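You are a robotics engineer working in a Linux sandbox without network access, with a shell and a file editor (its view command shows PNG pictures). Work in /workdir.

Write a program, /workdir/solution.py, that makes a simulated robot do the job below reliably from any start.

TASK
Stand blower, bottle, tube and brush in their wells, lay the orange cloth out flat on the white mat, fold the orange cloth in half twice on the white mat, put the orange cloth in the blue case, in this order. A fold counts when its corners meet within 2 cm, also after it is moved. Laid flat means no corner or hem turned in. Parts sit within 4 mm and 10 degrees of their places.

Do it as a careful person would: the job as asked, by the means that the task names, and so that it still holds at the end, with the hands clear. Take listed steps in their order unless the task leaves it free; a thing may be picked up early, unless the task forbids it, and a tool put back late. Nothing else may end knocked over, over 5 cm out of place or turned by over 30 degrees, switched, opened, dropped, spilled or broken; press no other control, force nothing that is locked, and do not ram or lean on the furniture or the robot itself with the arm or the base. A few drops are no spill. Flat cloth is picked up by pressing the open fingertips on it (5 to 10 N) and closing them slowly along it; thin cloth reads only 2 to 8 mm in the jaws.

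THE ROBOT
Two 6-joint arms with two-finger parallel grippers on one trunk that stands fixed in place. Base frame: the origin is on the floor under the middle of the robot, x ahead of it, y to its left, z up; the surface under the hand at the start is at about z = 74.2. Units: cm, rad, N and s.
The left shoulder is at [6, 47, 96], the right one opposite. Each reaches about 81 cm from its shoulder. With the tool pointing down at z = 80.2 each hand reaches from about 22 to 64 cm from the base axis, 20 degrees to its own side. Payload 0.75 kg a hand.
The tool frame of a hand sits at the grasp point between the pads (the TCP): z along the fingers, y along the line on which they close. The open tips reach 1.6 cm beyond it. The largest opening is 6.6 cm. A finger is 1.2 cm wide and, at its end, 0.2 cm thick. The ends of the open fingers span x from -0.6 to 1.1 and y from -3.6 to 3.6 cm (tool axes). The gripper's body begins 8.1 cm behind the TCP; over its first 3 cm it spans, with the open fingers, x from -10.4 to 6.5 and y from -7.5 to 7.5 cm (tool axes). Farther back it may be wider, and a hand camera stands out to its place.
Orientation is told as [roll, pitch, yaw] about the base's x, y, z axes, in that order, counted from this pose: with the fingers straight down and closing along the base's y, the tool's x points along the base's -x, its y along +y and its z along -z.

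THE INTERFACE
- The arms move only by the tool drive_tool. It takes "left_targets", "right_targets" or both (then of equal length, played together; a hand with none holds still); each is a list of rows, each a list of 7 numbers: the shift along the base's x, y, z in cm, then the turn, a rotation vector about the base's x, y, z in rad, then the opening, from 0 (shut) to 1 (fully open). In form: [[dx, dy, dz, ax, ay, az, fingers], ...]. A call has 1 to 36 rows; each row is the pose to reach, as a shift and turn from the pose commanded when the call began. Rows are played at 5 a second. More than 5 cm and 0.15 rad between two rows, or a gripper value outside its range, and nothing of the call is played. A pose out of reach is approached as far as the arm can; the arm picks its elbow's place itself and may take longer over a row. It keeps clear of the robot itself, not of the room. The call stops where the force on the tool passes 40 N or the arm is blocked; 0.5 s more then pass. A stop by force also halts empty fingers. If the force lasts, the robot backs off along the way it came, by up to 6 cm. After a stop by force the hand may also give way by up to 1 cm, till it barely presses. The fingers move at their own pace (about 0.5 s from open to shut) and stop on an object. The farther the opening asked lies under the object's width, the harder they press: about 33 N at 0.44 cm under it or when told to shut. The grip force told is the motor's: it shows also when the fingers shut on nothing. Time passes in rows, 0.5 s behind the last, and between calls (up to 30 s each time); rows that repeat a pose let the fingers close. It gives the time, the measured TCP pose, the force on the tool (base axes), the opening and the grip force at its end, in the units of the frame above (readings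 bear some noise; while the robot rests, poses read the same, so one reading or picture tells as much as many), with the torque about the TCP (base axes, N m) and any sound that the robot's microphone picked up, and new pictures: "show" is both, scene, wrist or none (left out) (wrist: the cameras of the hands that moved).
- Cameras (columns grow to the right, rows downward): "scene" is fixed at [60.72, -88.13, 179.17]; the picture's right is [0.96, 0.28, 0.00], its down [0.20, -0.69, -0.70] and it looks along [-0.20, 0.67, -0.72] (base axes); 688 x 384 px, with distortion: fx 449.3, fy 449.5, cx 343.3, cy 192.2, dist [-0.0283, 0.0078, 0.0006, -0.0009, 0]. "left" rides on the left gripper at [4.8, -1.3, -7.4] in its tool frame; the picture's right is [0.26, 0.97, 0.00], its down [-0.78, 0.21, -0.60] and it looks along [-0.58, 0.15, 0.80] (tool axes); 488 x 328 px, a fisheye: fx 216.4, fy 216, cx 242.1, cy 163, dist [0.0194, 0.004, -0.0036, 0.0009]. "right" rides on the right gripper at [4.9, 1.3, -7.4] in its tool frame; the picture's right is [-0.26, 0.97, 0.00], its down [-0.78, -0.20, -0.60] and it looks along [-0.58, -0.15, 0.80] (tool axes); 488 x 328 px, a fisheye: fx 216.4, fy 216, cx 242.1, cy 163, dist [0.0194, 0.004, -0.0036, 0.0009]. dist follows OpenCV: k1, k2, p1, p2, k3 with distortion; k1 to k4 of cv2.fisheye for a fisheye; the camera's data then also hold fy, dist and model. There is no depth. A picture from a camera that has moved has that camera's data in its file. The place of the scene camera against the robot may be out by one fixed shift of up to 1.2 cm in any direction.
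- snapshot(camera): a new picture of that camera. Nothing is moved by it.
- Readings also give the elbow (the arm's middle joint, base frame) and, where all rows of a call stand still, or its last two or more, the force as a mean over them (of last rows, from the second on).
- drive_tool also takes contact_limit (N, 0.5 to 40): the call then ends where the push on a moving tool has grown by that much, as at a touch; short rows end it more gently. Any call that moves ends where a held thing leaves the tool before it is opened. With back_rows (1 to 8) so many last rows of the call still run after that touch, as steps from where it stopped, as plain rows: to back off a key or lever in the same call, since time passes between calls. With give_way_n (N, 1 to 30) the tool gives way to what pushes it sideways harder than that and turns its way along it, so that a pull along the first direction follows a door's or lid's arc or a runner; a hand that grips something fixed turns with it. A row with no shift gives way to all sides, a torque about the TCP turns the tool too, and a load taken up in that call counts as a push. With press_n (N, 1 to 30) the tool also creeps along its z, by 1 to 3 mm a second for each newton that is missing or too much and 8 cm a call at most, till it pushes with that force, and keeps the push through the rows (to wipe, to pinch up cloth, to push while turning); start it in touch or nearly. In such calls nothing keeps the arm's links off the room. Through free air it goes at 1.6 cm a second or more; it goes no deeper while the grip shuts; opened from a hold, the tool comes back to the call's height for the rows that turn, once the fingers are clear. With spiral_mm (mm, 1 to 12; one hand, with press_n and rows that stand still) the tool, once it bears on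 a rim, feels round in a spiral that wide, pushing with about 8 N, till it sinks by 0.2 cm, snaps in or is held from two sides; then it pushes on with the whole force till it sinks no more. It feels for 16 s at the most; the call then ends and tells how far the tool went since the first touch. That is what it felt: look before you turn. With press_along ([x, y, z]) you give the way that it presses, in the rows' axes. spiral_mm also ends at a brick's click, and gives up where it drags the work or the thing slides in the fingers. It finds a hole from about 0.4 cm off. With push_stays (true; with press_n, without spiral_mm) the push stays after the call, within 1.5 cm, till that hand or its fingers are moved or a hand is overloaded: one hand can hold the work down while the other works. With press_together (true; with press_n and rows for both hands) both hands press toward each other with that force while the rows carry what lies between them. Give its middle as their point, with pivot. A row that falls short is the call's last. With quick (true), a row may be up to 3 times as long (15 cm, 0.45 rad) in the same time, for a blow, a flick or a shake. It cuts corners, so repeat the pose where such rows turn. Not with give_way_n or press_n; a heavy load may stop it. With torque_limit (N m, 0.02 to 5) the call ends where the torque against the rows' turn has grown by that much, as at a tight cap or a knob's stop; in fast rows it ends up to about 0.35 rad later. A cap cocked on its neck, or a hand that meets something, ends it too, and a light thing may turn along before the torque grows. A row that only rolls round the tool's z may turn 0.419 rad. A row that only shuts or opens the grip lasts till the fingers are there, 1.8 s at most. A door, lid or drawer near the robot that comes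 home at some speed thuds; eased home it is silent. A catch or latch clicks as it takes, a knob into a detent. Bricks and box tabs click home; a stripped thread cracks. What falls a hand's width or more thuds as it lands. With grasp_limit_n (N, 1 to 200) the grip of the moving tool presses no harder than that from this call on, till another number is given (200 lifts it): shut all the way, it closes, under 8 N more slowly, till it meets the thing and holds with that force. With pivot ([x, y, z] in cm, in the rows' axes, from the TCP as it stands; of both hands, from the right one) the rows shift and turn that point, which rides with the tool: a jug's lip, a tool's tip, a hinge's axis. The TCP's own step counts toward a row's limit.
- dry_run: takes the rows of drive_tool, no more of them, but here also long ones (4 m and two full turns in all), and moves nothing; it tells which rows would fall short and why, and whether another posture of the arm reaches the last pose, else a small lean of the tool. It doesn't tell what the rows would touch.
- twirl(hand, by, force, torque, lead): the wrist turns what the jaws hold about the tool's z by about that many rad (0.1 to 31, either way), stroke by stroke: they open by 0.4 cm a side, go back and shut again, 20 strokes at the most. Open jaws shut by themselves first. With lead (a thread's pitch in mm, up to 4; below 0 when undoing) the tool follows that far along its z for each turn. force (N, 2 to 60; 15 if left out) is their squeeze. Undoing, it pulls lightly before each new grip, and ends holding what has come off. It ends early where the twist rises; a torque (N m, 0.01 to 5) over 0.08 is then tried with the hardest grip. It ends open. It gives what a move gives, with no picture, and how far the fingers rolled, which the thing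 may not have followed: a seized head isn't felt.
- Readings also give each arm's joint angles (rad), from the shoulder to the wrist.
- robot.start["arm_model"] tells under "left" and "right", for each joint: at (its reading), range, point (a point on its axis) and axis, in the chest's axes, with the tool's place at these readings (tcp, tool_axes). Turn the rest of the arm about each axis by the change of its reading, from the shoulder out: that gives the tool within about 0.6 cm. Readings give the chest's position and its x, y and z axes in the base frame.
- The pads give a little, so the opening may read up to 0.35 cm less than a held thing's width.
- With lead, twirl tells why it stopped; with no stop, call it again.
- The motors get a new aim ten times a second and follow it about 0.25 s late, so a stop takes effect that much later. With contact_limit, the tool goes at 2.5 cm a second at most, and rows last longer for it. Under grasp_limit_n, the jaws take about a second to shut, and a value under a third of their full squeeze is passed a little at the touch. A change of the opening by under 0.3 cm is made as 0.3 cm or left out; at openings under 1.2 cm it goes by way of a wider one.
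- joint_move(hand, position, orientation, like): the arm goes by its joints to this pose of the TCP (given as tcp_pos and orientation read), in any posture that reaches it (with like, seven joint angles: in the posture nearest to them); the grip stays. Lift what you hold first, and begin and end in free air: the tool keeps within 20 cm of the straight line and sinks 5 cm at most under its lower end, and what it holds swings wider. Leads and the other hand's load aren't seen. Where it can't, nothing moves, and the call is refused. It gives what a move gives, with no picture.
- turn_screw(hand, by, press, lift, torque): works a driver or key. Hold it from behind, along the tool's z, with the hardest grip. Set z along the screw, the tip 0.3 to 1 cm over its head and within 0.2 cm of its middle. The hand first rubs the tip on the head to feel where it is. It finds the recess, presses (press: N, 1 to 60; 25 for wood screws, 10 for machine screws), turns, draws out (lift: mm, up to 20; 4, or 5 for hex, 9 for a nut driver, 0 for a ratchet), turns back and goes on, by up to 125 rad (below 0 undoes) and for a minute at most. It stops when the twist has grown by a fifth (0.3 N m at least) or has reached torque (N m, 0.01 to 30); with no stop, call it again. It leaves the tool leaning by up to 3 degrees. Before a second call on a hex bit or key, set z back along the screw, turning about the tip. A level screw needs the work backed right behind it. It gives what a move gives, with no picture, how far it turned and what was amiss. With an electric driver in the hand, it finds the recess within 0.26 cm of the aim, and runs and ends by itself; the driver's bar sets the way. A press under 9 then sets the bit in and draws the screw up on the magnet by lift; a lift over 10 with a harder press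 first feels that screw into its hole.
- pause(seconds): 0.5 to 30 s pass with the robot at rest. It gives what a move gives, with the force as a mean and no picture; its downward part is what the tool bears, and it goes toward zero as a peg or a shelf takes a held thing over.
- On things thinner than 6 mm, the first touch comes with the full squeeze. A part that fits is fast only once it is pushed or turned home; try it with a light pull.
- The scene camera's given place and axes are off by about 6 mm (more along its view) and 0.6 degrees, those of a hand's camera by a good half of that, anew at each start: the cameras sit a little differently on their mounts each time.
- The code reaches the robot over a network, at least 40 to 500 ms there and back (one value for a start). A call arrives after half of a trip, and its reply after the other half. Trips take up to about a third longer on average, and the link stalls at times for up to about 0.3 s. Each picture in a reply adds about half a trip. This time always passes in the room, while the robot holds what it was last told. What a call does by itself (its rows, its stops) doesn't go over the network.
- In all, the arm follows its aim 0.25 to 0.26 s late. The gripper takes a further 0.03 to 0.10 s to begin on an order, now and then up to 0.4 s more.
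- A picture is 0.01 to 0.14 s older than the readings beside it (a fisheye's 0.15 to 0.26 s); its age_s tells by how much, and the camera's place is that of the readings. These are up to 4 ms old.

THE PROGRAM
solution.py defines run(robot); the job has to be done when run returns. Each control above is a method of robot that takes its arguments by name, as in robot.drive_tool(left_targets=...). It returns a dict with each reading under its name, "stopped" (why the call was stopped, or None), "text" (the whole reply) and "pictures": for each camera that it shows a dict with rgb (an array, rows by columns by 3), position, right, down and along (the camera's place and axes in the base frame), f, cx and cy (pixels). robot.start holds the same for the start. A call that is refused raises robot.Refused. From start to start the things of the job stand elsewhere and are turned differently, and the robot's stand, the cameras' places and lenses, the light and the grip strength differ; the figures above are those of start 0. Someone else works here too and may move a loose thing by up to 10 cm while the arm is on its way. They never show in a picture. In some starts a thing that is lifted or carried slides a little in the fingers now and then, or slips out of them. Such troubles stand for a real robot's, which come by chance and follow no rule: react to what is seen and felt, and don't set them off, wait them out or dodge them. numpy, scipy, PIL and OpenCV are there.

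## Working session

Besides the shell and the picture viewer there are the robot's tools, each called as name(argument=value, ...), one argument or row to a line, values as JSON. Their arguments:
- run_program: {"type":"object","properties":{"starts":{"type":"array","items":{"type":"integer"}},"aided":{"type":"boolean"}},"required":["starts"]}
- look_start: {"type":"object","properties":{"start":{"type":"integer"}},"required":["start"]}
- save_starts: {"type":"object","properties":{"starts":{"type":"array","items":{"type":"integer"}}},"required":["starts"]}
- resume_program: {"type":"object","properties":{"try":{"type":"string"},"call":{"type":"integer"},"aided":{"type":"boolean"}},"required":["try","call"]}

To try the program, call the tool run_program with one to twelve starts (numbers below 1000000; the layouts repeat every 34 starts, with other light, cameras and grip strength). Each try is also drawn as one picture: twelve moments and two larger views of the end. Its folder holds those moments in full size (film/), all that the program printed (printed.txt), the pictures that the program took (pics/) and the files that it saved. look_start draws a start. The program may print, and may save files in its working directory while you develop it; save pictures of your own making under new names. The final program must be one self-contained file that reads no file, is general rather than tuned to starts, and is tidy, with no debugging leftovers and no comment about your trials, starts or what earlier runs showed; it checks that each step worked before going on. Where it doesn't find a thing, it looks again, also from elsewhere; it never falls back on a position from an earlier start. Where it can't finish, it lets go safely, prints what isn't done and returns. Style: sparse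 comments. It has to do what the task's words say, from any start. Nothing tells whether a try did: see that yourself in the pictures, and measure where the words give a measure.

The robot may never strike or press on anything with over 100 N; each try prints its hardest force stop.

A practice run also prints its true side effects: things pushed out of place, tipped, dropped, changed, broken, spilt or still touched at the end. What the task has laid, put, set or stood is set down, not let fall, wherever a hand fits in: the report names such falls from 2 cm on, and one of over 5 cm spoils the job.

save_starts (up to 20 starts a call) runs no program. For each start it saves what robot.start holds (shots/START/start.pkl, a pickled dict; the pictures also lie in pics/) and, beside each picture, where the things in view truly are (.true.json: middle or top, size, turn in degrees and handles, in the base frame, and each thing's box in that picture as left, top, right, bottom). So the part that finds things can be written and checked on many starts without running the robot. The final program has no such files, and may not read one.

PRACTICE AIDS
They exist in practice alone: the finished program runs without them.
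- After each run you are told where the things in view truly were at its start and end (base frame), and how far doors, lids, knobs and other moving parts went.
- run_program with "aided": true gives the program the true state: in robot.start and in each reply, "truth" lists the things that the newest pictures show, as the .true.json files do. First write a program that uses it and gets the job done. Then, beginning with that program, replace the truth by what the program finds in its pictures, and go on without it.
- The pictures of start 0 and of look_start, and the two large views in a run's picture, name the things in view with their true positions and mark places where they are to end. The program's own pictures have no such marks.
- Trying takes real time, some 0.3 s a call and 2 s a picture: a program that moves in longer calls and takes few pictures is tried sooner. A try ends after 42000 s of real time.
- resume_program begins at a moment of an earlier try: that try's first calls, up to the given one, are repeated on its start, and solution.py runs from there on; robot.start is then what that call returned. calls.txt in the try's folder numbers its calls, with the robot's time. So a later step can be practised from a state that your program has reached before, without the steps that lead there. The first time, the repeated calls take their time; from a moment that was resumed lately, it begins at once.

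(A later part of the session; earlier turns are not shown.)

```bash
cd /workdir; cat src/e_outline.py src/h_job.py src/z_run.py; cat e66.py; cat e70.py
```

```text
# ---------------------------------------------------------------- seeing cloth

SIDE = 29.8
# after no, one and two folds: least and most area, shortest and longest sides, deepest dent
SHAPES = ((805, 920, (27.5, 31.5), 1.1),
          (390, 470, ([13.2, 28, 13.2, 28], [15.9, 31, 15.9, 31]), 1.3),
          (180, 245, (12.8, 16.1), 1.5))


def is_orange(rgb):
    red, green, blue = np.moveaxis(rgb, -1, 0)
    clipped = red > 238
    return np.maximum(red - green, clipped * (green - blue)) > 0.085 * (rgb.sum(-1) + 20)


class Vertex:
    """A place where the outline turns sharply; it may be a corner of the cloth or only the end of a fold."""

    def __init__(self, outline, index):
        self.index = index
        self.point = outline.at(index)
        self.ways, self.runs, lines, bends = [], [], [], []
        for sense in (1, -1):
            points = outline.at(index + sense * np.arange(3, 14))
            way = np.linalg.svd(points - points.mean(0))[2][0]
            way *= np.sign(way @ (points[-1] - points[0]))
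            self.ways.append(way)
            lines.append(points.mean(0))
            bends.append(np.abs(cross(way, points - points.mean(0))).max())
            self.runs.append(outline.straight_run(index, sense))
        self.angle = np.arccos(np.clip(self.ways[0] @ self.ways[1], -1, 1))
        self.outward = -unit(self.ways[0] + self.ways[1])
        tip = lines[0] + self.ways[0] * cross(lines[1] - lines[0], self.ways[1]) / (cross(*self.ways) + 1e-6)
        self.blunt, self.bend = norm(tip - self.point), max(bends)
        self.score = np.exp(-((self.angle - np.pi / 2) / 0.3) ** 2 - (self.blunt / 0.8) ** 2 - (self.bend / 0.25) ** 2)


class Outline:
    """The outline of the cloth on the table, counterclockwise, as some pictures agree on it."""

    STEP = 0.25

    def __init__(self, views, centre):
        self.views = views
        self.grid = Grid(centre, 42, 0.14)
        cloth, bare = np.any([self.cover(view) for view in views], 0)
        mask = cv2.morphologyEx((cloth & ~bare).astype(np.uint8), cv2.MORPH_CLOSE, np.ones((3, 3)))
        contours = cv2.findContours(mask, cv2.RETR_EXTERNAL, cv2.CHAIN_APPROX_NONE)[0]
        self.area = max(map(cv2.contourArea, contours), default=0) * self.grid.step**2
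        if self.area < 50:
            raise Lost("the cloth is not in sight")
        contour = max(contours, key=cv2.contourArea)
        self.mask = cv2.drawContours(np.zeros_like(mask), [contour], -1, 1, -1) > 0
        self.centre = at_height(self.grid.xy[self.mask].mean(0), MAT_Z)
        self.whole = np.sum(ndimage.binary_dilation(self.mask, iterations=2) & ~cloth & ~bare) < 25
        points = ndimage.gaussian_filter1d(self.grid.origin + self.grid.step * contour[:, 0, ::-1], 1.2, axis=0, mode="wrap")
        if cross(points, np.roll(points, -1, 0)).sum() < 0:
            points = points[::-1]
        length = np.r_[0, np.cumsum(norm(np.diff(points, axis=0)))]
        self.points = at_height(np.c_[[np.interp(np.arange(0, length[-1], self.STEP), length, c) for c in points.T]].T, MAT_Z)
        ahead, behind = (unit(np.roll(self.points, shift, 0) - self.points) for shift in (-7, 7))
        sharpness = np.where(cross(ahead, behind) > 0, (ahead * behind).sum(1), -1)
        peaks = (sharpness > -0.8) & (sharpness == ndimage.maximum_filter1d(sharpness, 13, mode="wrap"))
        self.vertices = [Vertex(self, index) for index in np.flatnonzero(peaks)]

    def cover(self, view):
        """Where the picture shows cloth, and where it shows that there is none."""
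        rgb = self.grid.draw(view, view.colours(), MAT_Z + 0.1)
        orange = is_orange(rgb)
        return orange, ~orange & ((rgb.max(-1) > 85) | (greenness(rgb) > 0.06))

    def moved_in(self, view):
        return np.sum(ndimage.binary_erosion(self.mask, iterations=9) & self.cover(view)[1]) * self.grid.step**2 > 14

    def at(self, index):
        return self.points[index % len(self.points)]

    def straight_run(self, index, sense):
        """For how many steps from this point on the outline stays about straight."""
        points = self.at(index + sense * np.arange(int(SIDE / self.STEP) + 4))
        for count in range(8, len(points), 2):
            chord = points[count] - points[0]
            if np.abs(cross(unit(chord), points[:count] - points[0])).max() > 0.3 + 0.03 * norm(chord):
                break
        return count - 2

    def depth(self, points):
        """How far points lie inside the outline."""
        contour = self.points[:, :2].astype(np.float32)
        return np.array([cv2.pointPolygonTest(contour, (float(x), float(y)), True) for x, y, _ in np.atleast_2d(points)])

    def quad(self, yaw=0.0):
        """Where straight lines fitted to the four sides meet, counterclockwise from the near right."""
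        corners = at_height(cv2.boxPoints(cv2.minAreaRect(self.points[:, :2].astype(np.float32))), MAT_Z)
        middle = corners.mean(0)
        corners = np.array(sorted(corners, key=lambda corner: wrap(bearing(corner - middle) - yaw)))
        for _ in range(2):
            lines = []
            for a, b in zip(corners, np.roll(corners, -1, 0)):
                share, inside = (self.points - a) @ (b - a) / norm(b - a) ** 2, cross(unit(b - a), self.points - a)
                near = self.points[(np.abs(share - 0.5) < 0.42) & (inside < 4)]
                if len(near) < 8:
                    return corners
                fit = cv2.fitLine(near[:, :2].astype(np.float32), cv2.DIST_L1, 0, 0.01, 0.01).ravel()
                lines.append((at_height(fit[2:], MAT_Z), at_height(fit[:2], 0.0)))
            corners = np.array([p + u * cross(q - p, v) / (cross(u, v) + 1e-6) for (p, u), (q, v) in zip(lines[-1:] + lines, lines)])
        return corners

    def sides(self):
        """The lengths of the right, far, left and near side."""
        return norm(np.roll(self.quad(), -1, 0) - self.quad())

    def yaw(self):
        near_right, far_right, far_left, near_left = self.quad()
        return bearing(far_right + far_left - near_right - near_left)

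    def dents(self):
        """How far the outline falls short of its four corners, and of its sides at the most."""
        corners = self.quad()
        along = np.vstack([np.linspace(a, b, 21)[2:-2] for a, b in zip(corners, np.roll(corners, -1, 0))])
        return -self.depth(corners), -self.depth(along).min()

    def is_folded(self, times):
        """Whether this is the outline of the whole cloth, a half or a quarter of it, with nothing turned in or standing out."""
        least, most, (short, long), dent = SHAPES[times]
        sides, (corners, along) = self.sides(), self.dents()
        return (self.whole and least < self.area < most and corners.max() < dent and along < dent + 0.3
                and np.all(sides > short) and np.all(sides < long))


# ---------------------------------------------------------------- the job

ROUNDS = 45


class Job(Folder):
    def __init__(self, robot):
        super().__init__(robot)
        self.cloth_state = "not laid flat, folded or in the case"

    def pack_items(self):
        self.locate_case()
        for item in self.items:
            self.pack(item)
            log("PACKED", item.name, self.reading["t"])  #D
        self.heap = self.heap[:0]

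    def next_step(self, outline, folds):
        """What to do with the cloth as it is seen now, and with how many sound folds that leaves it."""
        if folds == 2 and outline.is_folded(2):
            return self.stow, 2
        if folds == 1 and outline.is_folded(1):
            return (self.second_fold, 2) if self.creased else (self.crease, 1)
        square = outline.area > 745 and outline.sides().min() > 25 and abs(wrap(outline.yaw() - self.mat.yaw)) < 0.4
        if square and np.abs(self.mat.local(outline.points)).max() < MAT_HALF + 0.3:
            if self.short_hem(outline) is not None:
                return self.smooth, 0
            if outline.is_folded(0):
                return self.first_fold, 1
        return self.spread_once, 0

    def pack_cloth(self):
        """Where a step has gone wrong it is tried again, or the cloth is spread anew."""
        folds, stuck = 0, False
        for _ in range(ROUNDS):
            if folds == 2:
                self.park(self.left)
                self.locate_case()
            outline = self.see_cloth(37 - 5 * folds)
            log("   shape", folds, outline.sides(), *outline.dents(), "CALL", self.ncalls); rel(self, "   true")  #D
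            if folds == 2 and self.in_case(outline) and outline.is_folded(2):
                self.cloth_state = None
                return
            step, after = (self.spread_once, 0) if stuck else self.next_step(outline, folds)
            log("STEP", step.__name__)  #D
            folds, stuck = min(folds, after), False
            self.cloth_state = ("not laid flat, folded or in the case", "not folded twice or in the case", "not in the case")[folds]
            try:
                step(outline)
                folds = after
            except (Lost, OutOfReach) as trouble:
                log("LOST", repr(trouble), traceback.format_exc()[-300:] if isinstance(trouble, OutOfReach) else "")  #D
                stuck = isinstance(trouble, OutOfReach)
                self.drop_safely()
        raise Trouble("the cloth does not come right")

    def let_go_of_all(self):
        if self.held:
            self.rid_hand()
        self.drop_safely()
        self.park(*self.arms)

    def undone(self):
        missing = [f"the {item.name} is not in its well" for item in self.items if item not in self.packed]
        return missing + [f"the cloth is {self.cloth_state}"] * bool(self.cloth_state)


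def run(robot):
    job = Job(robot)
    try:
        job.calibrate()
        job.pack_items()
        job.pack_cloth()
        job.park(*job.arms)
    except Trouble as trouble:
        print(f"Stopped: {trouble}. Not done: {'; '.join(job.undone()) or 'nothing'}.")
        try:
            job.let_go_of_all()
        except Trouble as further:
            print(f"The hands could not be cleared: {further}.")
def turn(c,o,angle=-np.pi/2,r=11,press=4,grow=1.0,goal=(-3,-3),off=5,n=20):
    nr,fr,fl,nl=o.quad(); m=(nr+fr+fl+nl)/4; v=unit(fl+nl-fr-nr); u=np.cross(v,UP); G=c.mat.point(*goal)
    path={a:[m+s*(G-m)+rot(s*angle*UP)@(a.side*(r+s*grow)*v-np.sign(angle)*a.side*off*u) for s in np.linspace(0,1,n)] for a in c.arms}
    grips={}
    for a,P in path.items():
        far=max(P,key=lambda p:norm(p-a.shoulder)); z=a.radial_hand(far)[1][:,2]
        grips[a]=Grip(P[0],bearing(far-a.shoulder)+np.pi/2,0.0,lean=unit(at_height(z,0))*np.arccos(-z[2]))
    assert all(c.can_take(a,g) for a,g in grips.items())
    log('gap',min(arms_gap({a:(g.pose[0]+path[a][i]-g.point,g.pose[1]) for a,g in grips.items()}) for i in range(n)))
    c.hover(grips); c.touch_down(grips,press)
    c.bear_down({a:[(p-P[0],0.0) for p in P[1:]+P[-1:]] for a,P in path.items()},press); tell(c,'turned')
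    c.lift_off(grips); c.cloth_at=G
def m2(c,o,w=6,press=9,ins=(2,2),lean=.55,sq=15,way=1,slack=.98,low=1.3,top=17,shift=0,ang=-1.65,sweep=4,path=((18.4,14),(14,11),(4,4))):
    turn(c,o,ang); o=c.see_cloth(32)
    nr,fr,fl,nl=o.quad(); mids=(nl+fl)/2,(nr+fr)/2; across=unit(mids[0]-mids[1]); u=np.cross(across,UP); W=way*c.mat.R[:,0]
    G={a:Grip(m-i*a.side*across+shift*way*u,bearing(across)-a.side*np.pi/2,w,lean=-lean*a.side*across) for a,m,i in zip(c.arms,mids,ins)}
    assert all(c.can_take(a,g) for a,g in G.items())
    log('gap',arms_gap({a:g.pose for a,g in G.items()}),[g.pose[1][:,2] for g in G.values()])
    c.hover(G); c.pinch(G,press,sq); tell(c,'pinch'); snap(c,'pinch',*G)
    first=(c.left.tip+c.right.tip)/2; end=c.mat.point(-3+9*way,-3); offs={a:slack*at_height(a.tip-first,0.) for a in G}; t=wrap(np.pi/2-bearing(across))
    leans={a:-lean*a.side*c.mat.R[:,1] for a in G}
    def along(*ps,**k): c.draw({a:[(at_height(p,MAT_Z+z)+rot(UP*s*t)@offs[a],g.closing+s*t) for p,z,s in ps] for a,g in G.items()},step=1.5,leans=leans,**k)
    along((first,top,0),(end-20*W,top,1),rest=4); tell(c,'hang'); snap(c,'hang',*G)
    along(*[(end-b*W,z,1) for b,z in list(path)+[(0,low)]]); tell(c,'down'); snap(c,'down',*G)
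    c.release(dict.fromkeys(G,sweep*W),leans); tell(c,'FOLDED'); snap(c,'end'); c.cloth_at=end-7*W
def run(robot):
    e=Exp(robot,'/workdir/runs/116_start87/packed'); V.update(popq()); log('SEEN 0 VARIANT',V)
    def body(c):
        c.cloth_at=c.mat.point(-4,3); o=c.see_cloth(32)
        m2(c,o,**V)
        o=seen(c,27); SNAPS.extend([draw_note(NOTES[-1],k,210,12,o) for k in (0,1)]); sheet(SNAPS,'sheet.png',6)
    record(e.c,robot,body)
def gath(c,G,press,to,rows=3,sq=200):
    for _ in range(3):
        if not c.bear_down({a:[(np.zeros(3),g) for g in np.r_[np.linspace(a.opening/6.6,to/6.6,rows+1)[1:],to/6.6]] for a in G},press,grasp_limit_n=sq): break
def sl(c,tag,o0):
    d=cc(c)-o0; log(f'  {tag:8} dx',d[:,0],'dy',d[:,1],[(a.opening,c.reading[a.name+'_grasp_force']) for a in c.arms],'x',np.array([a.tip[0] for a in c.arms])-o0[:,0].mean(),'z',np.array([a.tip[2] for a in c.arms])-MAT_Z)
def near(c,tag,a):
    v=c.look(a); x=175 if a.side>0 else 150
    im=cv2.resize(v.rgb[45:175,x:x+161][::-1,::-1],(260,210),interpolation=cv2.INTER_CUBIC); im=(255*(im/255.)**.6).astype(np.uint8)
    cv2.putText(im,f'{a.name[0]} {tag} {v.opening}',(3,204),0,.45,(0,0,255),1); SNAPS.append(im); sheet(SNAPS,'sheet.png',6,1)
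def m2(c,o,w=(5.6,4.6),stop=2.4,rise=.9,press=6,ins=(2.6,1.6),lean=(.65,.65),slack=.98,low=1.2,top=17,shift=(0,-.1),sweep=2,path=((18.4,14),(14,11),(4,4)),lift=3,sq=2,out=1.6,gap=.6):
    L,R=c.arms; nr,fr,fl,nl=o.quad(); mids=(nl+fl)/2,(nr+fr)/2; across=unit(mids[0]-mids[1]); u=np.cross(across,UP); W=c.mat.R[:,0]
    G={a:Grip(m-i*a.side*across+s*u,bearing(across)-a.side*np.pi/2,wi,lean=-l*a.side*across) for a,m,i,s,wi,l in zip(c.arms,mids,ins,shift,w,lean)}
    for a,g in G.items(): g.pose=a.leaning(g.point,g.closing,g.lean[None])[0]
    c.wary=False; c.move({a:[a.raised(g.pose,10)] for a,g in G.items()},step=3); c.touch_down(G,press,.45); o0=cc(c); sl(c,'on',o0); near(c,'on',L)
    gath(c,[R],press,0,6); sl(c,'right',o0); p,S=R.pose
    c.go(R,(p+lift*UP,S),step=1); sl(c,'lift',o0)
    gath(c,[L],press,stop,4); sl(c,'gather',o0)
    p,S=L.pose; p=p+(MAT_Z+rise-L.tip[2])*UP; c.go(L,(p+.4*UP,S),step=1); c.go(L,(p,S),step=1)
    c.fingers({L:gap/6.6},3,grasp_limit_n=sq); sl(c,'soft',o0); near(c,'soft',L); y0=L.tip-R.tip
    for k in (1,2):
        c.go(L,(p+k/2*out*across,S),step=.3); sl(c,'slide',o0); log('   slid',L.tip-R.tip-y0,L.force,R.force); near(c,'slide',L)
    c.fingers({L:0},2,grasp_limit_n=200); sl(c,'shut',o0); near(c,'shut',L)
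    first=(c.left.tip+c.right.tip)/2; end=c.mat.point(6,-3); offs={a:slack*at_height(a.tip-first,0.) for a in G}; t=wrap(np.pi/2-bearing(across))
    leans={a:rot(UP*t)@g.lean for a,g in G.items()}
    def along(*ps,**k): c.draw({a:[(at_height(p,MAT_Z+z)+rot(UP*s*t)@offs[a],g.closing+s*t) for p,z,s in ps] for a,g in G.items()},step=1.5,leans=leans,**k)
    along((first,top,0),(end-20*W,top,1),rest=4); tell(c,'hang'); wide(c,'hang',L)
    along(*[(end-b*W,z,1) for b,z in list(path)+[(0,low)]]); tell(c,'down')
    c.release(dict.fromkeys(G,sweep*W),leans); tell(c,'FOLDED'); c.cloth_at=end-7*W
    o=c.see_cloth(27); SNAPS.append(draw_note(NOTES[-1],1,210,12,o)); sheet(SNAPS,'sheet.png',6)
def run(robot):
    e=Exp(robot,'/workdir/runs/116_start87/packed'); V.update(popq()); log('SEEN 0 VARIANT',V)
    def body(c):
        c.outline=o=Outline([c.look(a) for a in c.arms],c.mat.point(-3,-3))
        m2(c,o,**V)
    record(e.c,robot,body)
```

```bash
cd /workdir; sed -n 150,659p src/a_core.py
```

```text
        r2 = x * x + y * y
        s = 1 + r2 * (k[0] + r2 * (k[1] + r2 * k[4]))
        return np.stack([x * s + 2 * k[2] * x * y + k[3] * (r2 + 2 * x * x),
                         y * s + k[2] * (r2 + 2 * y * y) + 2 * k[3] * x * y], -1) * self.f + self.c

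    def rays(self, uv):
        m = (np.asarray(uv, float) - self.c) / self.f
        k = self.dist
        if self.fisheye:
            t = r = norm(m) + 1e-9
            for _ in range(5):
                t = r / (1 + t**2 * (k[0] + t**2 * (k[1] + t**2 * (k[2] + t**2 * k[3]))))
            return np.concatenate([m * (np.sin(t) / r)[..., None], np.cos(t)[..., None]], -1) @ self.R.T
        x, y = m[..., 0], m[..., 1]
        for _ in range(5):
            r2 = x * x + y * y
            s = 1 + r2 * (k[0] + r2 * (k[1] + r2 * k[4]))
            x, y = ((m[..., 0] - 2 * k[2] * x * y - k[3] * (r2 + 2 * x * x)) / s,
                    (m[..., 1] - k[2] * (r2 + 2 * y * y) - 2 * k[3] * x * y) / s)
        return unit(np.stack([x, y, np.ones_like(x)], -1)) @ self.R.T

    def on_plane(self, uv, z):
        ray = self.rays(uv)
        return self.p + ray * ((z - self.p[2]) / np.minimum(ray[..., 2], -1e-3))[..., None]

    def colours(self, blur=0.7):
        rgb = cv2.GaussianBlur(self.rgb.astype(np.float32), (0, 0), blur) / self.white.astype(np.float32)
        if self.hidden is not None:
            rgb[self.hidden] = np.nan
        return rgb

    def across(self, points, tangents, reach):
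        """Pixel strips that cross an outline from its left to its right."""
        uv = self.project(points)
        t = unit(self.project(points + 0.02 * unit(tangents)) - uv)
        normal = np.c_[-t[:, 1], t[:, 0]]
        steps = np.arange(-reach, reach + 0.1, 0.5)
        return uv, normal, steps, uv[:, None] + normal[:, None] * steps[None, :, None]

    def edges(self, points, outward, colours, reach):
        """Looks near these points for where their colours end; gives which were found, the pixels and normals."""
        uv, normal, steps, strips = self.across(points, np.cross(outward, points - self.p), reach + 4)
        rgb = sample(self.colours(0.5), strips)
        change = norm(rgb[:, 10:-6] - rgb[:, 6:-10])
        ends = (change > 7) & (change >= ndimage.maximum_filter1d(change, 3))
        if colours is not None:
            inner, outer = rgb[:, 4:-12] + 4, rgb[:, 12:-4] + 4
            brighter = np.log(inner.mean(-1) / outer.mean(-1)) * np.where(colours == BLACK, -1, 1)[:, None]
            richer = ((tint(inner) - tint(outer))[..., :3] * unit(tint(PALETTE[colours, :1])[..., :3])).sum(-1)
            ends &= np.where(colours[:, None] <= WHITE, brighter > 0.12, richer > 0.02)
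        j, height = peak(change, np.where(ends, np.sqrt(change) * (1 - 0.05 * np.abs(steps[8:-8])), 0))
        return height > 0, uv + normal * (steps[8] + 0.5 * j)[:, None], normal


def greenness(rgb):
    return (rgb[..., 1] - rgb[..., 0]) / (rgb.sum(-1) + 20)


class Grid:
    """A top view of a level plane; rows run along x and columns along y."""

    def __init__(self, centre, half, step):
        half = np.broadcast_to(half, 2)
        self.step = step
        self.origin = np.asarray(centre[:2], float) - half
        self.shape = tuple(int(round(2 * h / step)) + 1 for h in half)
        self.xy = self.origin + step * np.stack(np.indices(self.shape), -1)

    def draw(self, view, image, z):
        return sample(image, view.project(at_height(self.xy, z)))

    def cell(self, xy):
        return (np.asarray(xy)[..., :2] - self.origin) / self.step


# ---------------------------------------------------------------- the mat as a landmark

class Mat:
    def __init__(self, centre, yaw):
        self.centre, self.yaw = at_height(centre, MAT_Z), yaw
        self.R = rot(UP * yaw)
        along = np.arange(-17, 17.1)
        sides = [heading(yaw + k * np.pi / 2) for k in range(4)]
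        self.edge = np.vstack([self.centre + MAT_HALF * n + np.outer(along, np.cross(n, UP)) for n in sides])
        self.tangent = np.repeat([np.cross(n, UP) for n in sides], len(along), 0)

    def point(self, x, y, z=0.0):
        return self.centre + self.R @ np.array([x, y, z], float)

    def local(self, points):
        return (at_height(points, MAT_Z) - self.centre) @ self.R[:, :2]

    def ground(self, points):
        return np.where(np.abs(self.local(points)).max(-1) < MAT_HALF, MAT_Z, TABLE_Z)

    def on_table(self, points, margin=0.0):
        x, y = np.moveaxis(self.local(points), -1, 0)
        return (x > NEAR_EDGE + margin) & (x < FAR_WALL - margin) & (np.abs(y) < SIDE_WALL - margin)

    @classmethod
    def find(cls, views):
        """The best match of a white square in a green surround, or None."""
        grid = Grid((48, 0), (50, 60), 0.5)
        evidence = np.zeros((2,) + grid.shape, np.float32)
        for view in views:
            top = np.nan_to_num(grid.draw(view, view.colours(), MAT_Z))
            green = (greenness(top) > 0.075) & (top[..., 1] > top[..., 2])
            white = ~green & (top.min(-1) > 0.7 * top.max(-1)) & (top.min(-1) > 0.62 * np.percentile(top.min(-1), 95))
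            evidence += np.array([white, green]) * (1.0 if view.fisheye else 2.0)
        offsets = Grid((0, 0), 30, 0.5).xy
        best = (0.0, None, None)
        for yaw in np.radians(np.arange(-44, 46, 2)):
            reach = np.abs(offsets @ rot(UP * yaw)[:2, :2]).max(-1)
            inner = ((reach > MAT_HALF - 4) & (reach < MAT_HALF)).astype(np.float32)
            outer = ((reach > MAT_HALF) & (reach < MAT_HALF + 3)).astype(np.float32)
            sums = [cv2.filter2D(evidence[0] - evidence[1], -1, k / k.sum(), borderType=cv2.BORDER_CONSTANT)
                    for k in (inner, -outer)]
            score = np.minimum(sums[0], -sums[1]) + 0.5 * (sums[0] - sums[1])
            i = np.unravel_index(score.argmax(), score.shape)
            if score[i] > best[0]:
                best = (score[i], grid.xy[i], yaw)
        return cls(best[1], best[2]) if best[0] > 0.5 else None

    def edges_in(self, view, reach):
        """Edge points of the mat, the pixels where they show, and the edge normals there."""
        uv, normal, steps, strips = view.across(self.edge, self.tangent, reach + 4)
        rgb = sample(view.colours(), strips)
        red, green = rgb[..., 0], greenness(rgb)
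        fits = ((green[:, :-12] - green[:, 12:] > 0.05) & (green[:, :-12] > 0.07) & (np.abs(green[:, 12:]) < 0.07)
                & (red[:, 12:] > 1.5 * red[:, :-12]) & (red[:, :-12] > 15) & (rgb[:, :-12, 1] > rgb[:, :-12, 2]))
        rise = red[:, 8:-4] - red[:, 4:-8]
        j, height = peak(rise, np.where(fits, rise, 0))
        found = height > 8
        return self.edge[found], (uv + normal * (steps[6] + 0.5 * j)[:, None])[found], normal[found]

    def white_in(self, view):
        inside = self.centre + 0.85 * (self.edge - self.centre)
        rgb = sample(view.rgb.astype(np.float32), view.project(inside))
        rgb = rgb[(rgb.min(-1) > 70) & (rgb.min(-1) > 0.7 * rgb.max(-1)) & (rgb.max(-1) < 250)]
        return rgb / rgb.mean(-1, keepdims=True)


def finger_outline():
    """Points and tangents on the outline of the open fingertips, in tool axes."""
    runs = (([-0.22, 3.33, 1.59], [0.74, 3.33, 1.59], np.linspace(0.25, 0.75, 6), -1),
            ([-0.22, 3.33, 1.59], [-0.574, 3.425, 0.59], np.linspace(0.3, 3, 10), 1),
            ([0.74, 3.586, 1.59], [0.947, 4.005, 0.59], np.linspace(0.3, 2.5, 10), -1))
    points, tangents = [], []
    for side in (-1, 1):
        for a, b, steps, sense in runs:
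            a, b = np.multiply(a, [1, side, 1]), np.multiply(b, [1, side, 1])
            points += [a + (b - a) * t for t in steps]
            tangents += [(b - a) * sense * side] * len(steps)
    return np.array(points), np.array(tangents)


# ---------------------------------------------------------------- one arm

class Arm:
    """Kinematics, calibration and motion of one arm. Poses are true TCP poses unless named nominal."""

    # joint zeros, base shift, base tilt, link lengths, camera shift, camera turn, tool shift
    PRIOR = np.r_[0.04, 0.015, 0.015, [0.04] * 3, 2.0, 2.0, 0.6, [0.01] * 2, [0.2] * 2, [0.5] * 3, [0.006] * 3, [0.05] * 3]
    FRICTION = np.array([2.0, 19.5, 5.5, 2.0, 3.5, 1.0]) / 1000

    def __init__(self, rig, name):
        self.rig, self.name = rig, name
        self.side = 1 if name == "left" else -1
        start = rig.reading
        model = start["arm_model"][name]
        chest, axes = np.array(start["chest position"]), orthonormal(np.array(start["chest axes"]).T)
        self.q0 = np.array(model["at"])[JOINTS]
        self.limits = np.array(model["range"])[JOINTS]
        self.points = chest + np.array(model["point"])[JOINTS] @ axes.T
        self.axes = unit(np.array(model["axis"])[JOINTS]) @ axes.T
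        self.p0, self.R0 = chest + axes @ model["tcp"], axes @ orthonormal(np.array(model["tool_axes"]).T)
        self.shoulder = self.points[1]
        self.errors = np.zeros(len(self.PRIOR))
        self.play = np.zeros(6)
        self.grip = 1.0
        self.white = np.ones(3)
        self.hidden = None
        self.mount = None
        self.sightings = []
        self.finger_edges = None

    # -- model

    @property
    def q(self):
        return np.array(self.rig.reading[self.name + "_joint angles"])[JOINTS]

    @property
    def opening(self):
        return self.rig.reading[self.name + "_opening"]

    @property
    def pose(self):
        return self.forward(self.q)[:2]

    @property
    def tip(self):
        p, R = self.pose
        return p + R @ TIP

    @property
    def closing(self):
        return bearing(self.pose[1][:, 1])

    @property
    def slope(self):
        return self.pose[1][2, 1]

    @property
    def force(self):
        return np.array(self.rig.reading[self.name + "_contact_force"])

    def forward(self, q, errors=None):
        """TCP, tool axes, and the points and axes of the joints."""
        e = self.errors if errors is None else errors
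        R = rot([e[9], e[10], 0])
        t = self.shoulder - R @ self.shoulder + e[6:9]
        points, axes = np.empty((6, 3)), np.empty((6, 3))
        for i in range(6):
            if i in (2, 3):
                t = t + R @ unit(self.points[i] - self.points[i - 1]) * e[9 + i]
            points[i], axes[i] = R @ self.points[i] + t, R @ self.axes[i]
            R = R @ rot(self.axes[i] * (q[i] + e[i] - self.q0[i]))
            t = points[i] - R @ self.points[i]
        return R @ (self.p0 + self.R0 @ e[19:22]) + t, R @ self.R0, points, axes

    def nominal(self, q):
        return self.forward(q, np.zeros_like(self.errors))[:2]

    def inverse(self, p, R, q=None, slack=False):
        """Joint readings for a pose, well inside the joints' ranges, or None; with slack, near enough will do."""
        if q is None:
            yaw = bearing(p - 20 * R[:, 2] - self.shoulder)
            roll = rotvec(attitude(yaw).T @ R)[2]
            q = np.array([-self.side * yaw, 0.3, 1.3, 0, 1.2, roll * np.sign(self.axes[5] @ self.R0[:, 2])])
        low, high = self.limits[:, 0] + 0.08, self.limits[:, 1] - 0.08
        low[2] = 0.3 if slack else 0.45
        for _ in range(25):
            now, turn, points, axes = self.forward(q)
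            miss = np.r_[p - now, 20 * rotvec(R @ turn.T)]
            if np.abs(miss).max() < 0.005:
                return q
            J = np.vstack([np.cross(axes, now - points).T, 20 * axes.T])
            step = np.linalg.solve(J.T @ J + 0.05 * np.eye(6), J.T @ miss)
            q = np.clip(q + step * min(1, 0.5 / np.abs(step).max()), low, high)
        return q if slack and np.abs(miss).max() < 1.5 else None

    def leaning(self, tip, closing, leans):
        """The first of these leans (level vectors, rad) that leaves the arm an easy reach, else the best."""
        tilts = norm(leans)[:, None]
        along = unit(leans) * np.sin(tilts) - UP * np.cos(tilts)
        wrist = tip - HAND_LENGTH * along - self.shoulder - self.errors[6:9]
        reach = norm(wrist) + 0.25 * np.maximum(0.0, -wrist[:, 2])
        best = np.argmin(np.maximum(reach, EASY_REACH))
        z = along[best]
        y = unit(np.cross(z, heading(closing + np.pi / 2)))
        R = np.array([np.cross(y, z), y, z]).T
        return (tip - R @ TIP, R), reach[best]

    def hand(self, tip, closing, lean=np.zeros(3)):
        """A pose with the fingertips at tip and tool y along the bearing closing, leaning out as far as the reach needs."""
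        outward = heading(bearing(tip - self.shoulder))
        return self.leaning(tip, closing, lean + np.outer(np.linspace(0, 1.3, 200), outward))[0]

    def radial_hand(self, tip):
        return self.hand(tip, bearing(tip - self.shoulder) + np.pi / 2)

    def level_hand(self, tip, closing, lean=np.zeros(3)):
        """As hand, but with both fingertips at one height; None where no such pose reaches."""
        across = heading(closing + np.pi / 2)
        outward = across * np.sign(across @ (tip - self.shoulder))
        pose, reach = self.leaning(tip, closing, np.outer(np.arange(lean @ outward, 0.76, 0.02), outward))
        return pose if reach < EASY_REACH + 0.8 else None

    def reach(self, pose):
        """How far the wrist lies from the shoulder."""
        p, R = pose
        return norm(p + R @ TIP - HAND_LENGTH * R[:, 2] - self.shoulder - self.errors[6:9])

    def raised(self, pose, height):
        """The pose lifted, and drawn in as far as the reach needs."""
        p, R = pose[0] + max(height, 0) * UP, pose[1]
        return p - max(0, self.reach((p, R)) - EASY_REACH) * heading(bearing(p - self.shoulder)), R

    def reaches(self, *poses):
        """Whether these poses keep the elbow and the wrist bent."""
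        return all(self.reach(pose) < EASY_REACH + 0.8 and (q := self.inverse(*pose)) is not None and q[4] > 0.17 for pose in poses)

    def camera(self, p, R, errors=None):
        e = self.errors if errors is None else errors
        return p + R @ (self.mount[0] + e[13:16]), R @ rot(e[16:19]) @ self.mount[1]

    def view(self, reading):
        view = View(reading["pictures"][self.name])
        view.q = np.array(reading[self.name + "_joint angles"])[JOINTS]
        view.opening = reading[self.name + "_opening"]
        view.white = self.white
        p, R = self.nominal(view.q)
        if self.mount is None:
            self.mount = R.T @ (view.p - p), R.T @ view.R
        view.hidden = self.hidden if view.opening > FULL_OPEN - 0.3 else None
        # the camera's given place is finer than the joint readings
        _, _, points, axes = self.forward(view.q, np.zeros_like(self.errors))
        J = np.vstack([np.cross(axes, view.p - points).T, 20 * axes.T])
        miss = np.r_[view.p - p - R @ self.mount[0], 20 * rotvec(view.R @ (R @ self.mount[1]).T)]
        view.q = view.q + np.linalg.solve(J.T @ J + 25 * np.eye(6), J.T @ miss)
        return self.corrected(view)

    def corrected(self, view, errors=None):
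        tool = self.forward(view.q, errors)[:2]
        view = view.placed(*self.camera(*tool, errors))
        view.tool = tool
        return view

    # -- calibration

    def fit(self, scale):
        def misses(e):
            parts = [e / self.PRIOR * scale]
            for view, (points, pixels, normal) in self.sightings:
                parts.append(0.5 * ((self.corrected(view, e).project(points) - pixels) * normal).sum(1))
            if self.finger_edges:
                view, points, pixels, normal = self.finger_edges
                seen = view.placed(*self.camera(np.zeros(3), np.eye(3), e)).project(points)
                parts.append(0.7 * ((seen - pixels) * normal).sum(1))
            return np.concatenate(parts)

        for _ in range(3):
            r = misses(self.errors)
            J = np.array([misses(self.errors + d) - r for d in np.diag(self.PRIOR * 0.01)]).T / 0.01
            weight = 1 / (1 + (r / scale) ** 2)
            weight[:len(self.PRIOR)] = 1
            self.errors = self.errors - self.PRIOR * np.linalg.solve(J.T * weight @ J, J.T * weight @ r)
        return np.median(np.abs(r[len(self.PRIOR):])) * 2

    def calibrate(self, views, mat):
        """Fits the arm's errors to the mat's edges and the outline of the fingers; gives the miss in pixels."""
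        backdrop = np.percentile([view.rgb.mean(-1) for view in views], 80, axis=0).astype(np.float32)
        backdrop = cv2.GaussianBlur(backdrop, (0, 0), 0.7)
        outline, tangents = finger_outline()
        for reach in (45, 25, 12, 5, 3):
            self.sightings = [(view, mat.edges_in(self.corrected(view), reach)) for view in views]
            if reach < 30:
                in_hand = views[0].placed(*self.camera(np.zeros(3), np.eye(3)))
                uv, normal, steps, strips = in_hand.across(outline, tangents, reach + 1)
                grey = sample(backdrop, strips)
                j, height = peak(grey[:, 4:] - grey[:, :-4])
                found = height > 8
                pixels = uv + normal * (steps[2] + 0.5 * j)[:, None]
                self.finger_edges = views[0], outline[found], pixels[found], normal[found]
            miss = self.fit(reach / 10)
        blobs = ndimage.label(backdrop < 0.4 * np.percentile(backdrop, 90))[0]
        rim = np.r_[blobs[-1], blobs[:, 0], blobs[:, -1]]
        self.hidden = ndimage.binary_dilation(ndimage.binary_fill_holes(np.isin(blobs, rim[rim > 0])), iterations=3)
        whites = np.vstack([mat.white_in(self.corrected(view)) for view in views])
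        if len(whites) > 20:
            self.white = np.median(whites, 0)
        return miss if sum(len(s[1][0]) for s in self.sightings) > 150 else np.inf

    # -- motion

    def lead(self, q, play):
        """How far the joints must be told past q to get there against sag and friction."""
        _, _, points, _ = self.forward(q)
        arm = norm((0.45 * points[2] + 0.55 * points[5] - self.shoulder)[:2])
        return q + self.FRICTION * play - np.array([0, 0.0006 * arm, 0, 0, 0, 0])

    def sweep(self, start, end, shares):
        """Poses on the way between two, swung about the shoulder and with the wrist kept off its stop."""
        ends = []
        for p, R in (start, end):
            yaw = bearing(p - self.shoulder)
            R = rot(-UP * yaw) @ R
            lean = unit(np.cross(R[:, 2], UP)) * np.arccos(np.clip(-R[2, 2], -1, 1))
            ends.append(np.r_[yaw, norm((p - self.shoulder)[:2]), p[2], lean, rotvec(rot(-lean) @ R @ TOOL_DOWN)[2]])
        change = ends[1] - ends[0]
        if abs(wrap(change[-1])) < 0.6:
            change[-1] = wrap(change[-1])
        return [(at_height(self.shoulder + x[1] * heading(x[0]), x[2]), rot(UP * x[0]) @ rot(x[3:6]) @ attitude(x[6]))
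                for x in ends[0] + np.outer(shares, change)]

    def passes(self, start, end):
        return self.reaches(*self.sweep(start, end, np.linspace(0.1, 0.9, 9)))

    def rows(self, poses, grips, pace=1):
        """Rows of drive_tool that take the true tool through these poses, with the joints and their play at the end."""
        q, play = self.q, self.play
        p0, R0 = self.nominal(self.lead(q, play))
        rows, last = [], np.zeros(6)
        for (p, R), grip in zip(poses, grips):
            ahead = self.inverse(p, R, q, slack=True)
            if ahead is None:
                raise OutOfReach(f"the {self.name} hand cannot reach {np.round(p)}")
            play = np.clip(play + (ahead - q) / np.maximum(0.15 * self.FRICTION, 0.001), -1, 1)
            q = ahead
            p, R = self.nominal(self.lead(q, play))
            step = np.r_[p - p0, rotvec(R @ R0.T)] - last
            last = last + step / max(1, norm(step[:3]) / (4.9 * pace), norm(step[3:]) / (0.145 * pace))
            rows.append([*map(float, last), float(grip)])
        return rows, q, play


class Rig:
    """The robot: both arms, their cameras and the scene camera."""

    def __init__(self, robot):
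        self.robot = robot
        self.reading = robot.start
        self.left, self.right = Arm(self, "left"), Arm(self, "right")
        self.arms = self.left, self.right
        self.scene_pose = None
        self.scene_white = np.ones(3)

    def call(self, tool, **arguments):
        try:
            reply = getattr(self.robot, tool)(**arguments)
        except self.robot.Refused as refusal:
            raise Trouble(f"{tool} was refused: {refusal}") from refusal
        self.reading = {**self.reading, **reply}
        return reply

    def look(self, arm):
        return arm.view({**self.reading, **self.call("snapshot", camera=arm.name)})

    def scene(self, reply=None):
        view = View((reply or self.call("snapshot", camera="scene"))["pictures"]["scene"])
        view.white = self.scene_white
        return view.placed(*self.scene_pose) if self.scene_pose else view

    def follow(self, paths, grips=None, rest=1, **options):
        """Plays equally long lists of poses, one for each arm; gives the reason for a stop, if any."""
        grips = grips or {}
        paths = {arm: list(path) + [path[-1]] * rest for arm, path in paths.items()}
        count = len(next(iter(paths.values())))
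        openings = {arm: np.r_[np.linspace(arm.grip, grips.get(arm, arm.grip), count - rest + 1)[1:],
                               [grips.get(arm, arm.grip)] * rest] for arm in paths}
        for arm, path in paths.items():
            if count > 36:
                arm.rows(path, openings[arm])
        for part in np.array_split(np.arange(count), -(-count // 36)):
            before = {arm: arm.q for arm in paths}
            plans = {arm: arm.rows([path[i] for i in part], openings[arm][part], 3 if options.get("quick") else 1)
                     for arm, path in paths.items()}
            reply = self.call("drive_tool", **{arm.name + "_targets": plan[0] for arm, plan in plans.items()}, **options)
            for arm, (_, q, play) in plans.items():
                # a joint that has not moved has only taken up play
                taken_up = np.clip(play + (q - arm.q) / arm.FRICTION, -1, 1)
                arm.play = play if reply["stopped"] else np.where(np.abs(arm.q - before[arm]) > 0.005, play, taken_up)
                arm.grip = openings[arm][part[-1]]
            if reply["stopped"]:
                return reply["stopped"]
        return None

    def move(self, routes, grips=None, step=2.5, rest=1, **options):
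        """Sweeps each arm through its list of poses, all in step."""
        def rows_for(arm, leg):
            poses = arm.sweep(*routes[arm][leg:leg + 2], np.linspace(0, 1, 7))
            return 6 * max(max(norm(b[0] - a[0]) / step, norm(rotvec(b[1] @ a[1].T)) / min(0.1, 0.06 * step))
                           for a, b in zip(poses, poses[1:]))

        routes = {arm: [arm.pose] + list(route) for arm, route in routes.items()}
        paths = {arm: [] for arm in routes}
        for leg in range(len(next(iter(routes.values()))) - 1):
            shares = np.linspace(0, 1, int(max(rows_for(arm, leg) for arm in routes)) + 2)[1:]
            for arm, route in routes.items():
                paths[arm] += arm.sweep(*route[leg:leg + 2], shares)
        return self.follow(paths, grips, rest, **options)

    def trace(self, routes, grips=None, step=2.0, rest=1, leans=None, **options):
        """Moves the fingertips through lists of (point, bearing of closing), all in step."""
        nodes, leans = {}, {**dict.fromkeys(routes, np.zeros(3)), **(leans or {})}
        for arm, route in routes.items():
            closing = route[0][1] + wrap(arm.closing - route[0][1])
            nodes[arm] = np.array([[*arm.tip, closing]] + [[*point, angle] for point, angle in route])
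        misfit = {arm: rotvec(arm.pose[1] @ arm.hand(n[0, :3], n[0, 3], leans[arm])[1].T) for arm, n in nodes.items()}
        rows = np.max([np.maximum(norm(np.diff(n[:, :3], axis=0)) / step, np.abs(np.diff(n[:, 3])) / 0.09)
                       for n in nodes.values()], axis=0)
        rows[0] = max(rows[0], max(norm(m) for m in misfit.values()) / 0.08, 1)
        marks = np.r_[0, np.cumsum(rows)]
        times = np.linspace(0, marks[-1], int(marks[-1]) + 2)[1:]
        paths = {arm: [] for arm in routes}
        for arm, n in nodes.items():
            for time in times:
                node = np.array([np.interp(time, marks, column) for column in n.T])
                R = rot(misfit[arm] * max(0, 1 - time / marks[1])) @ arm.hand(node[:3], node[3], leans[arm])[1]
                paths[arm].append((node[:3] - R @ TIP, R))
        return self.follow(paths, grips, rest, **options)

    def go(self, arm, *poses, grip=None, **options):
        return self.move({arm: poses}, None if grip is None else {arm: grip}, **options)

    def lower(self, arm, pose, heights, **options):
        """Comes down towards a pose in stages, each of which corrects what friction left of the last."""
        for height in heights:
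            if self.go(arm, (pose[0] + height * UP, pose[1]), step=0.8, **options):
                return False
        return True

    def fingers(self, grips, rows=2, **options):
        """Sets the openings and leaves the arms as they are."""
        targets = {arm.name + "_targets": [[0.0] * 6 + [float(g)] for g in np.r_[np.linspace(arm.grip, grip, rows + 1)[1:], grip]]
                   for arm, grip in grips.items()}
        for arm, grip in grips.items():
            arm.grip = grip
        return self.call("drive_tool", **targets, **options)
```

```bash
cd /workdir; grep -n "^def \|^class " dev.py; sed -n '/^def tell/,/^def [a-z]*(/p' dev.py | head -40; sed -n '/^def cc/,/^def /p' dev.py; sed -n '/^def wide/,/^def /p' dev.py; sed -n '/^def snap/,/^def /p' dev.py; cat show.sh
```

```text
5:def state_of(c):
9:class U(pickle.Unpickler):
12:def plain(o):
17:def unplain(o):
25:def dump(o,name): pickle.dump(plain(o),open(name+'.pkl','wb'))
26:def load(name): return unplain(pickle.load(open(name if name.endswith('.pkl') else name+'.pkl','rb')))
27:def checkpoint(c,name):
29:def restore(cls,robot,name):
41:def truth(c,name):
43:def sheet(ims,name,cols=3,scale=1):
52:def log(*a):
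54:def ct(c):
57:class Exp:
73:def pinch(c,goals,width=4.0,force=4,z=MAT_Z,hover=6,rows=6):
87:def held(c,x,z,half,turn,y=0):
90:def run2(c,*ws,**k): return c.trace({a:[w[a] for w in ws] for a in c.arms},**k)
91:def forces(c): return c.reading['left_contact_force'],c.reading['right_contact_force']
92:def lay(e,near=-15.5):
106:def reach_pinch(c,a,p,yaw):
110:def pinch2(c,goals,force=4,z=MAT_Z,rows=7,keep=1.0):
131:def overview(e,tag=''):
134:def slope(a): return np.degrees(a.pose[1][2,1])
135:def press(c,arms,rows,force):
137:def pinch3(c,a,p,cl,w,force=4,bias=0,fix=True,rows=7):
152:def unpinch(c,a,w,force=3):
155:def tr(c,item,foot):
160:def record(cls,robot,body):
189:def overlay(v,it,f,axis=UP,h=None,size=380):
198:def note(c,o):
204:def draw_note(n,k=0,size=420,half=27,o=None,label=''):
216:def snap(c,tag,*arms):
224:def HOOK(*a): pass
225:def zoom(c,tag,p,half=60):
229:def lay_exp(robot,variants,far=1,name='029_start3'):
246:def pairs(c):
249:def seen(c,h=37):
251:def trial(c,arm,point,closing,w,press,rows=6,drift=np.zeros(3),squeeze=200,lift=3,tag='',lean=np.zeros(3),undo=True):
264:def close(c,arm,p,tag,swings=(0,),h=13):
271:def stroke(c,lines,press=2,closing=None,w=0.0,rate=.6):
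282:def corners_log(c,tag):
284:def cc(c):
286:def eye(c,arm,p,yaw,dist=9,h=3.5,lean=.75):
289:def edge_trial(c,arm,edge,inward,f,slope,press=5,gap=1.0,lift=7,flip=False,lean=np.zeros(3),squeeze=200):
297:def prows(c,arm,poses,grips,press=None):
304:def finger_pose(point,R,sign,w):
307:def grip_trial(c,arm,kind,edge,inward,flip,idx,f=4,slope=.05,press=5,lift=7,push=3):
330:class Still:
332:def left_end(c): o=cc(c); return at_height([o[[1,2],0].max()+2,o[[1,2],1].max()],MAT_Z),np.array([0,-1,0.]),True,[1,2]
333:def right_hem(c): o=cc(c); return at_height([o[[0,3],0].min(),o[[0,3],1].max()+2],MAT_Z),np.array([1,0,0.]),False,[0,3]
334:def rel(c,tag):
338:def big(c,tag,arm):
340:def snap(c,tag,*arms):
345:def two(c,o,hem=2.0,fold=1.2,lean=.45,flip=0,end=1.0,press=9,back=.5,shift=0,low=2.0):
361:def one(c,o,hem=3.0,shift=0,press=9,top=16,end=-13.5,start=4):
372:def tiny(c,tag,arm,n=8):
374:def stages(c,arm,point,closing,w=6.5,press=9,rows=2,drift=0,marks=(5.5,4.5,3.5,2.5,1.3,0),slope=0,tag=''):
386:def popq():
390:def gather(c,arm,g,press,stop,rise,rows=5):
402:def topview(c,arm,p,tag,n=8):
405:def wide(c,tag,arm,n=6):
407:def snap(c,tag,*arms):
413:def side(c,arm,p,tag,yaw=-np.pi/2,n=6,dist=6,h=4):
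418:def hands(c,tag,n=6):
422:def top(c,tag,h=37,half=20):
424:def glide(c,routes,grips=None,step=1.5,rest=1,**k):
433:def relu(c,tag,u):
437:def tell(c,tag):
441:def corner_note(c,view,grid,p):
447:def held_truly(c):
def tell(c,tag):
    if not truth(c,'cloth'): return log(f'  {tag:8}',[a.opening for a in c.arms])
    o=c.mat.centre
    log(f'  {tag:8}',' '.join('%d:(%.1f %.1f %.1f)'%(i,*p) for i,p in enumerate(cc(c)-o)),'max',round(float(pairs(c).max()),1),[a.opening for a in c.arms],'R (%.1f %.1f %.1f)'%tuple(c.right.tip-o),'L (%.1f %.1f %.1f)'%tuple(c.left.tip-o),'top',truth(c,'cloth')['top_z'],(b:=truth(c,'blower')) and b['centre'][:2])
def corner_note(c,view,grid,p):
    im=cv2.resize(np.nan_to_num(grid.draw(view,view.colours(),MAT_Z+.15)).clip(0,255).astype(np.uint8)[::-1,::-1],(210,210)); px=lambda q: tuple(int(x) for x in (210-grid.cell(q)*210/grid.shape[0])[::-1])
    cv2.circle(im,px(p),3,(0,0,255),-1); log('  corner',c.mat.local(p))
    for q in cc(c) if truth(c,'cloth') else []:
        if q[2]<MAT_Z+1: cv2.circle(im,px(q),4,(0,255,255),1)
    SNAPS.append(im)
def held_truly(c):
    if not truth(c,'cloth'): return ''
    o=cc(c); o=o[np.argsort(norm(o-c.right.tip))[:2]]; return ((o-c.right.tip)@c.right.pose[1]).ravel()
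def cc(c):
    t=truth(c,'cloth'); return np.array(t['own_corners'])+getattr(c,'off',0)
def eye(c,arm,p,yaw,dist=9,h=3.5,lean=.75):
def wide(c,tag,arm,n=6):
    im=c.look(arm).rgb[0:250,90:400]; im=cv2.resize(im,(260,210),interpolation=cv2.INTER_AREA); cv2.putText(im,tag,(3,14),0,.45,(0,0,255),1); SNAPS.append(im); sheet(SNAPS,'sheet.png',n,1)
def snap(c,tag,*arms):
def snap(c,tag,*arms):
    for x in (None,)+arms:
        v=c.scene() if x is None else c.look(x); im=v.rgb
        if x is None:
            u=v.project(c.mat.point(0,0,8)).astype(int); x0=int(np.clip(u[0]-122,0,688-244)); y0=int(np.clip(u[1]-82,0,384-164))
            im=cv2.resize(im[y0:y0+164,x0:x0+244],None,fx=2,fy=2,interpolation=cv2.INTER_CUBIC)
        im=im.copy(); cv2.putText(im,f'{len(NOTES)} {tag}',(5,20),0,.6,(255,255,0),2); SNAPS.append(im)
    sheet(SNAPS,"sheet.png",5,.65)
def HOOK(*a): pass
def snap(c,tag,*arms):
    v=c.scene(); t=truth(c,'cloth'); p=np.array(t['centre']) if t else c.cloth_at
    u=v.project(p).astype(int); im=cv2.copyMakeBorder(v.rgb,100,100,100,100,0)[u[1]+40:u[1]+150,u[0]+35:u[0]+165]
    im=cv2.resize(im,(315,262),interpolation=cv2.INTER_CUBIC); cv2.putText(im,f'{len(NOTES)} {tag}',(5,20),0,.6,(255,255,0),2); SNAPS.append(im); sheet(SNAPS,"sheet.png",5,1)
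    for a in arms: big(c,tag,a)
def two(c,o,hem=2.0,fold=1.2,lean=.45,flip=0,end=1.0,press=9,back=.5,shift=0,low=2.0):
def snap(c,tag,*arms):
    v=c.scene(); t=truth(c,'cloth'); p=np.array(t['centre']) if t else c.cloth_at
    u=v.project(p).astype(int); im=cv2.copyMakeBorder(v.rgb,100,100,100,100,0)[u[1]+45:u[1]+150,u[0]+35:u[0]+165]
    im=cv2.resize(im,(260,210),interpolation=cv2.INTER_CUBIC); cv2.putText(im,f'{len(NOTES)} {tag}',(5,20),0,.6,(255,255,0),2); SNAPS.append(im); sheet(SNAPS,"sheet.png",6,1)
    for a in arms: wide(c,tag,a)
V={}
def side(c,arm,p,tag,yaw=-np.pi/2,n=6,dist=6,h=4):
#!/bin/bash
cd /workdir; f=""
for r in "$@"; do d=$(ls -d runs/${r}*|head -1); echo == $d; grep -vE "^SEEN [1-9]|^SEEN 0 [0-9]|closing|pinched mid|STEP|shape|true mid" $d/log.txt | sed -E 's/ own .*//; s/ \[5[0-9.]*, -[0-9.]*\]$//' | sed -E "s, R \([^)]*\),,"| cut -c1-190; [ -f $d/sheet.png ] && f="$f $d/sheet.png"; done
python3 mont.py 1 1 $f
```

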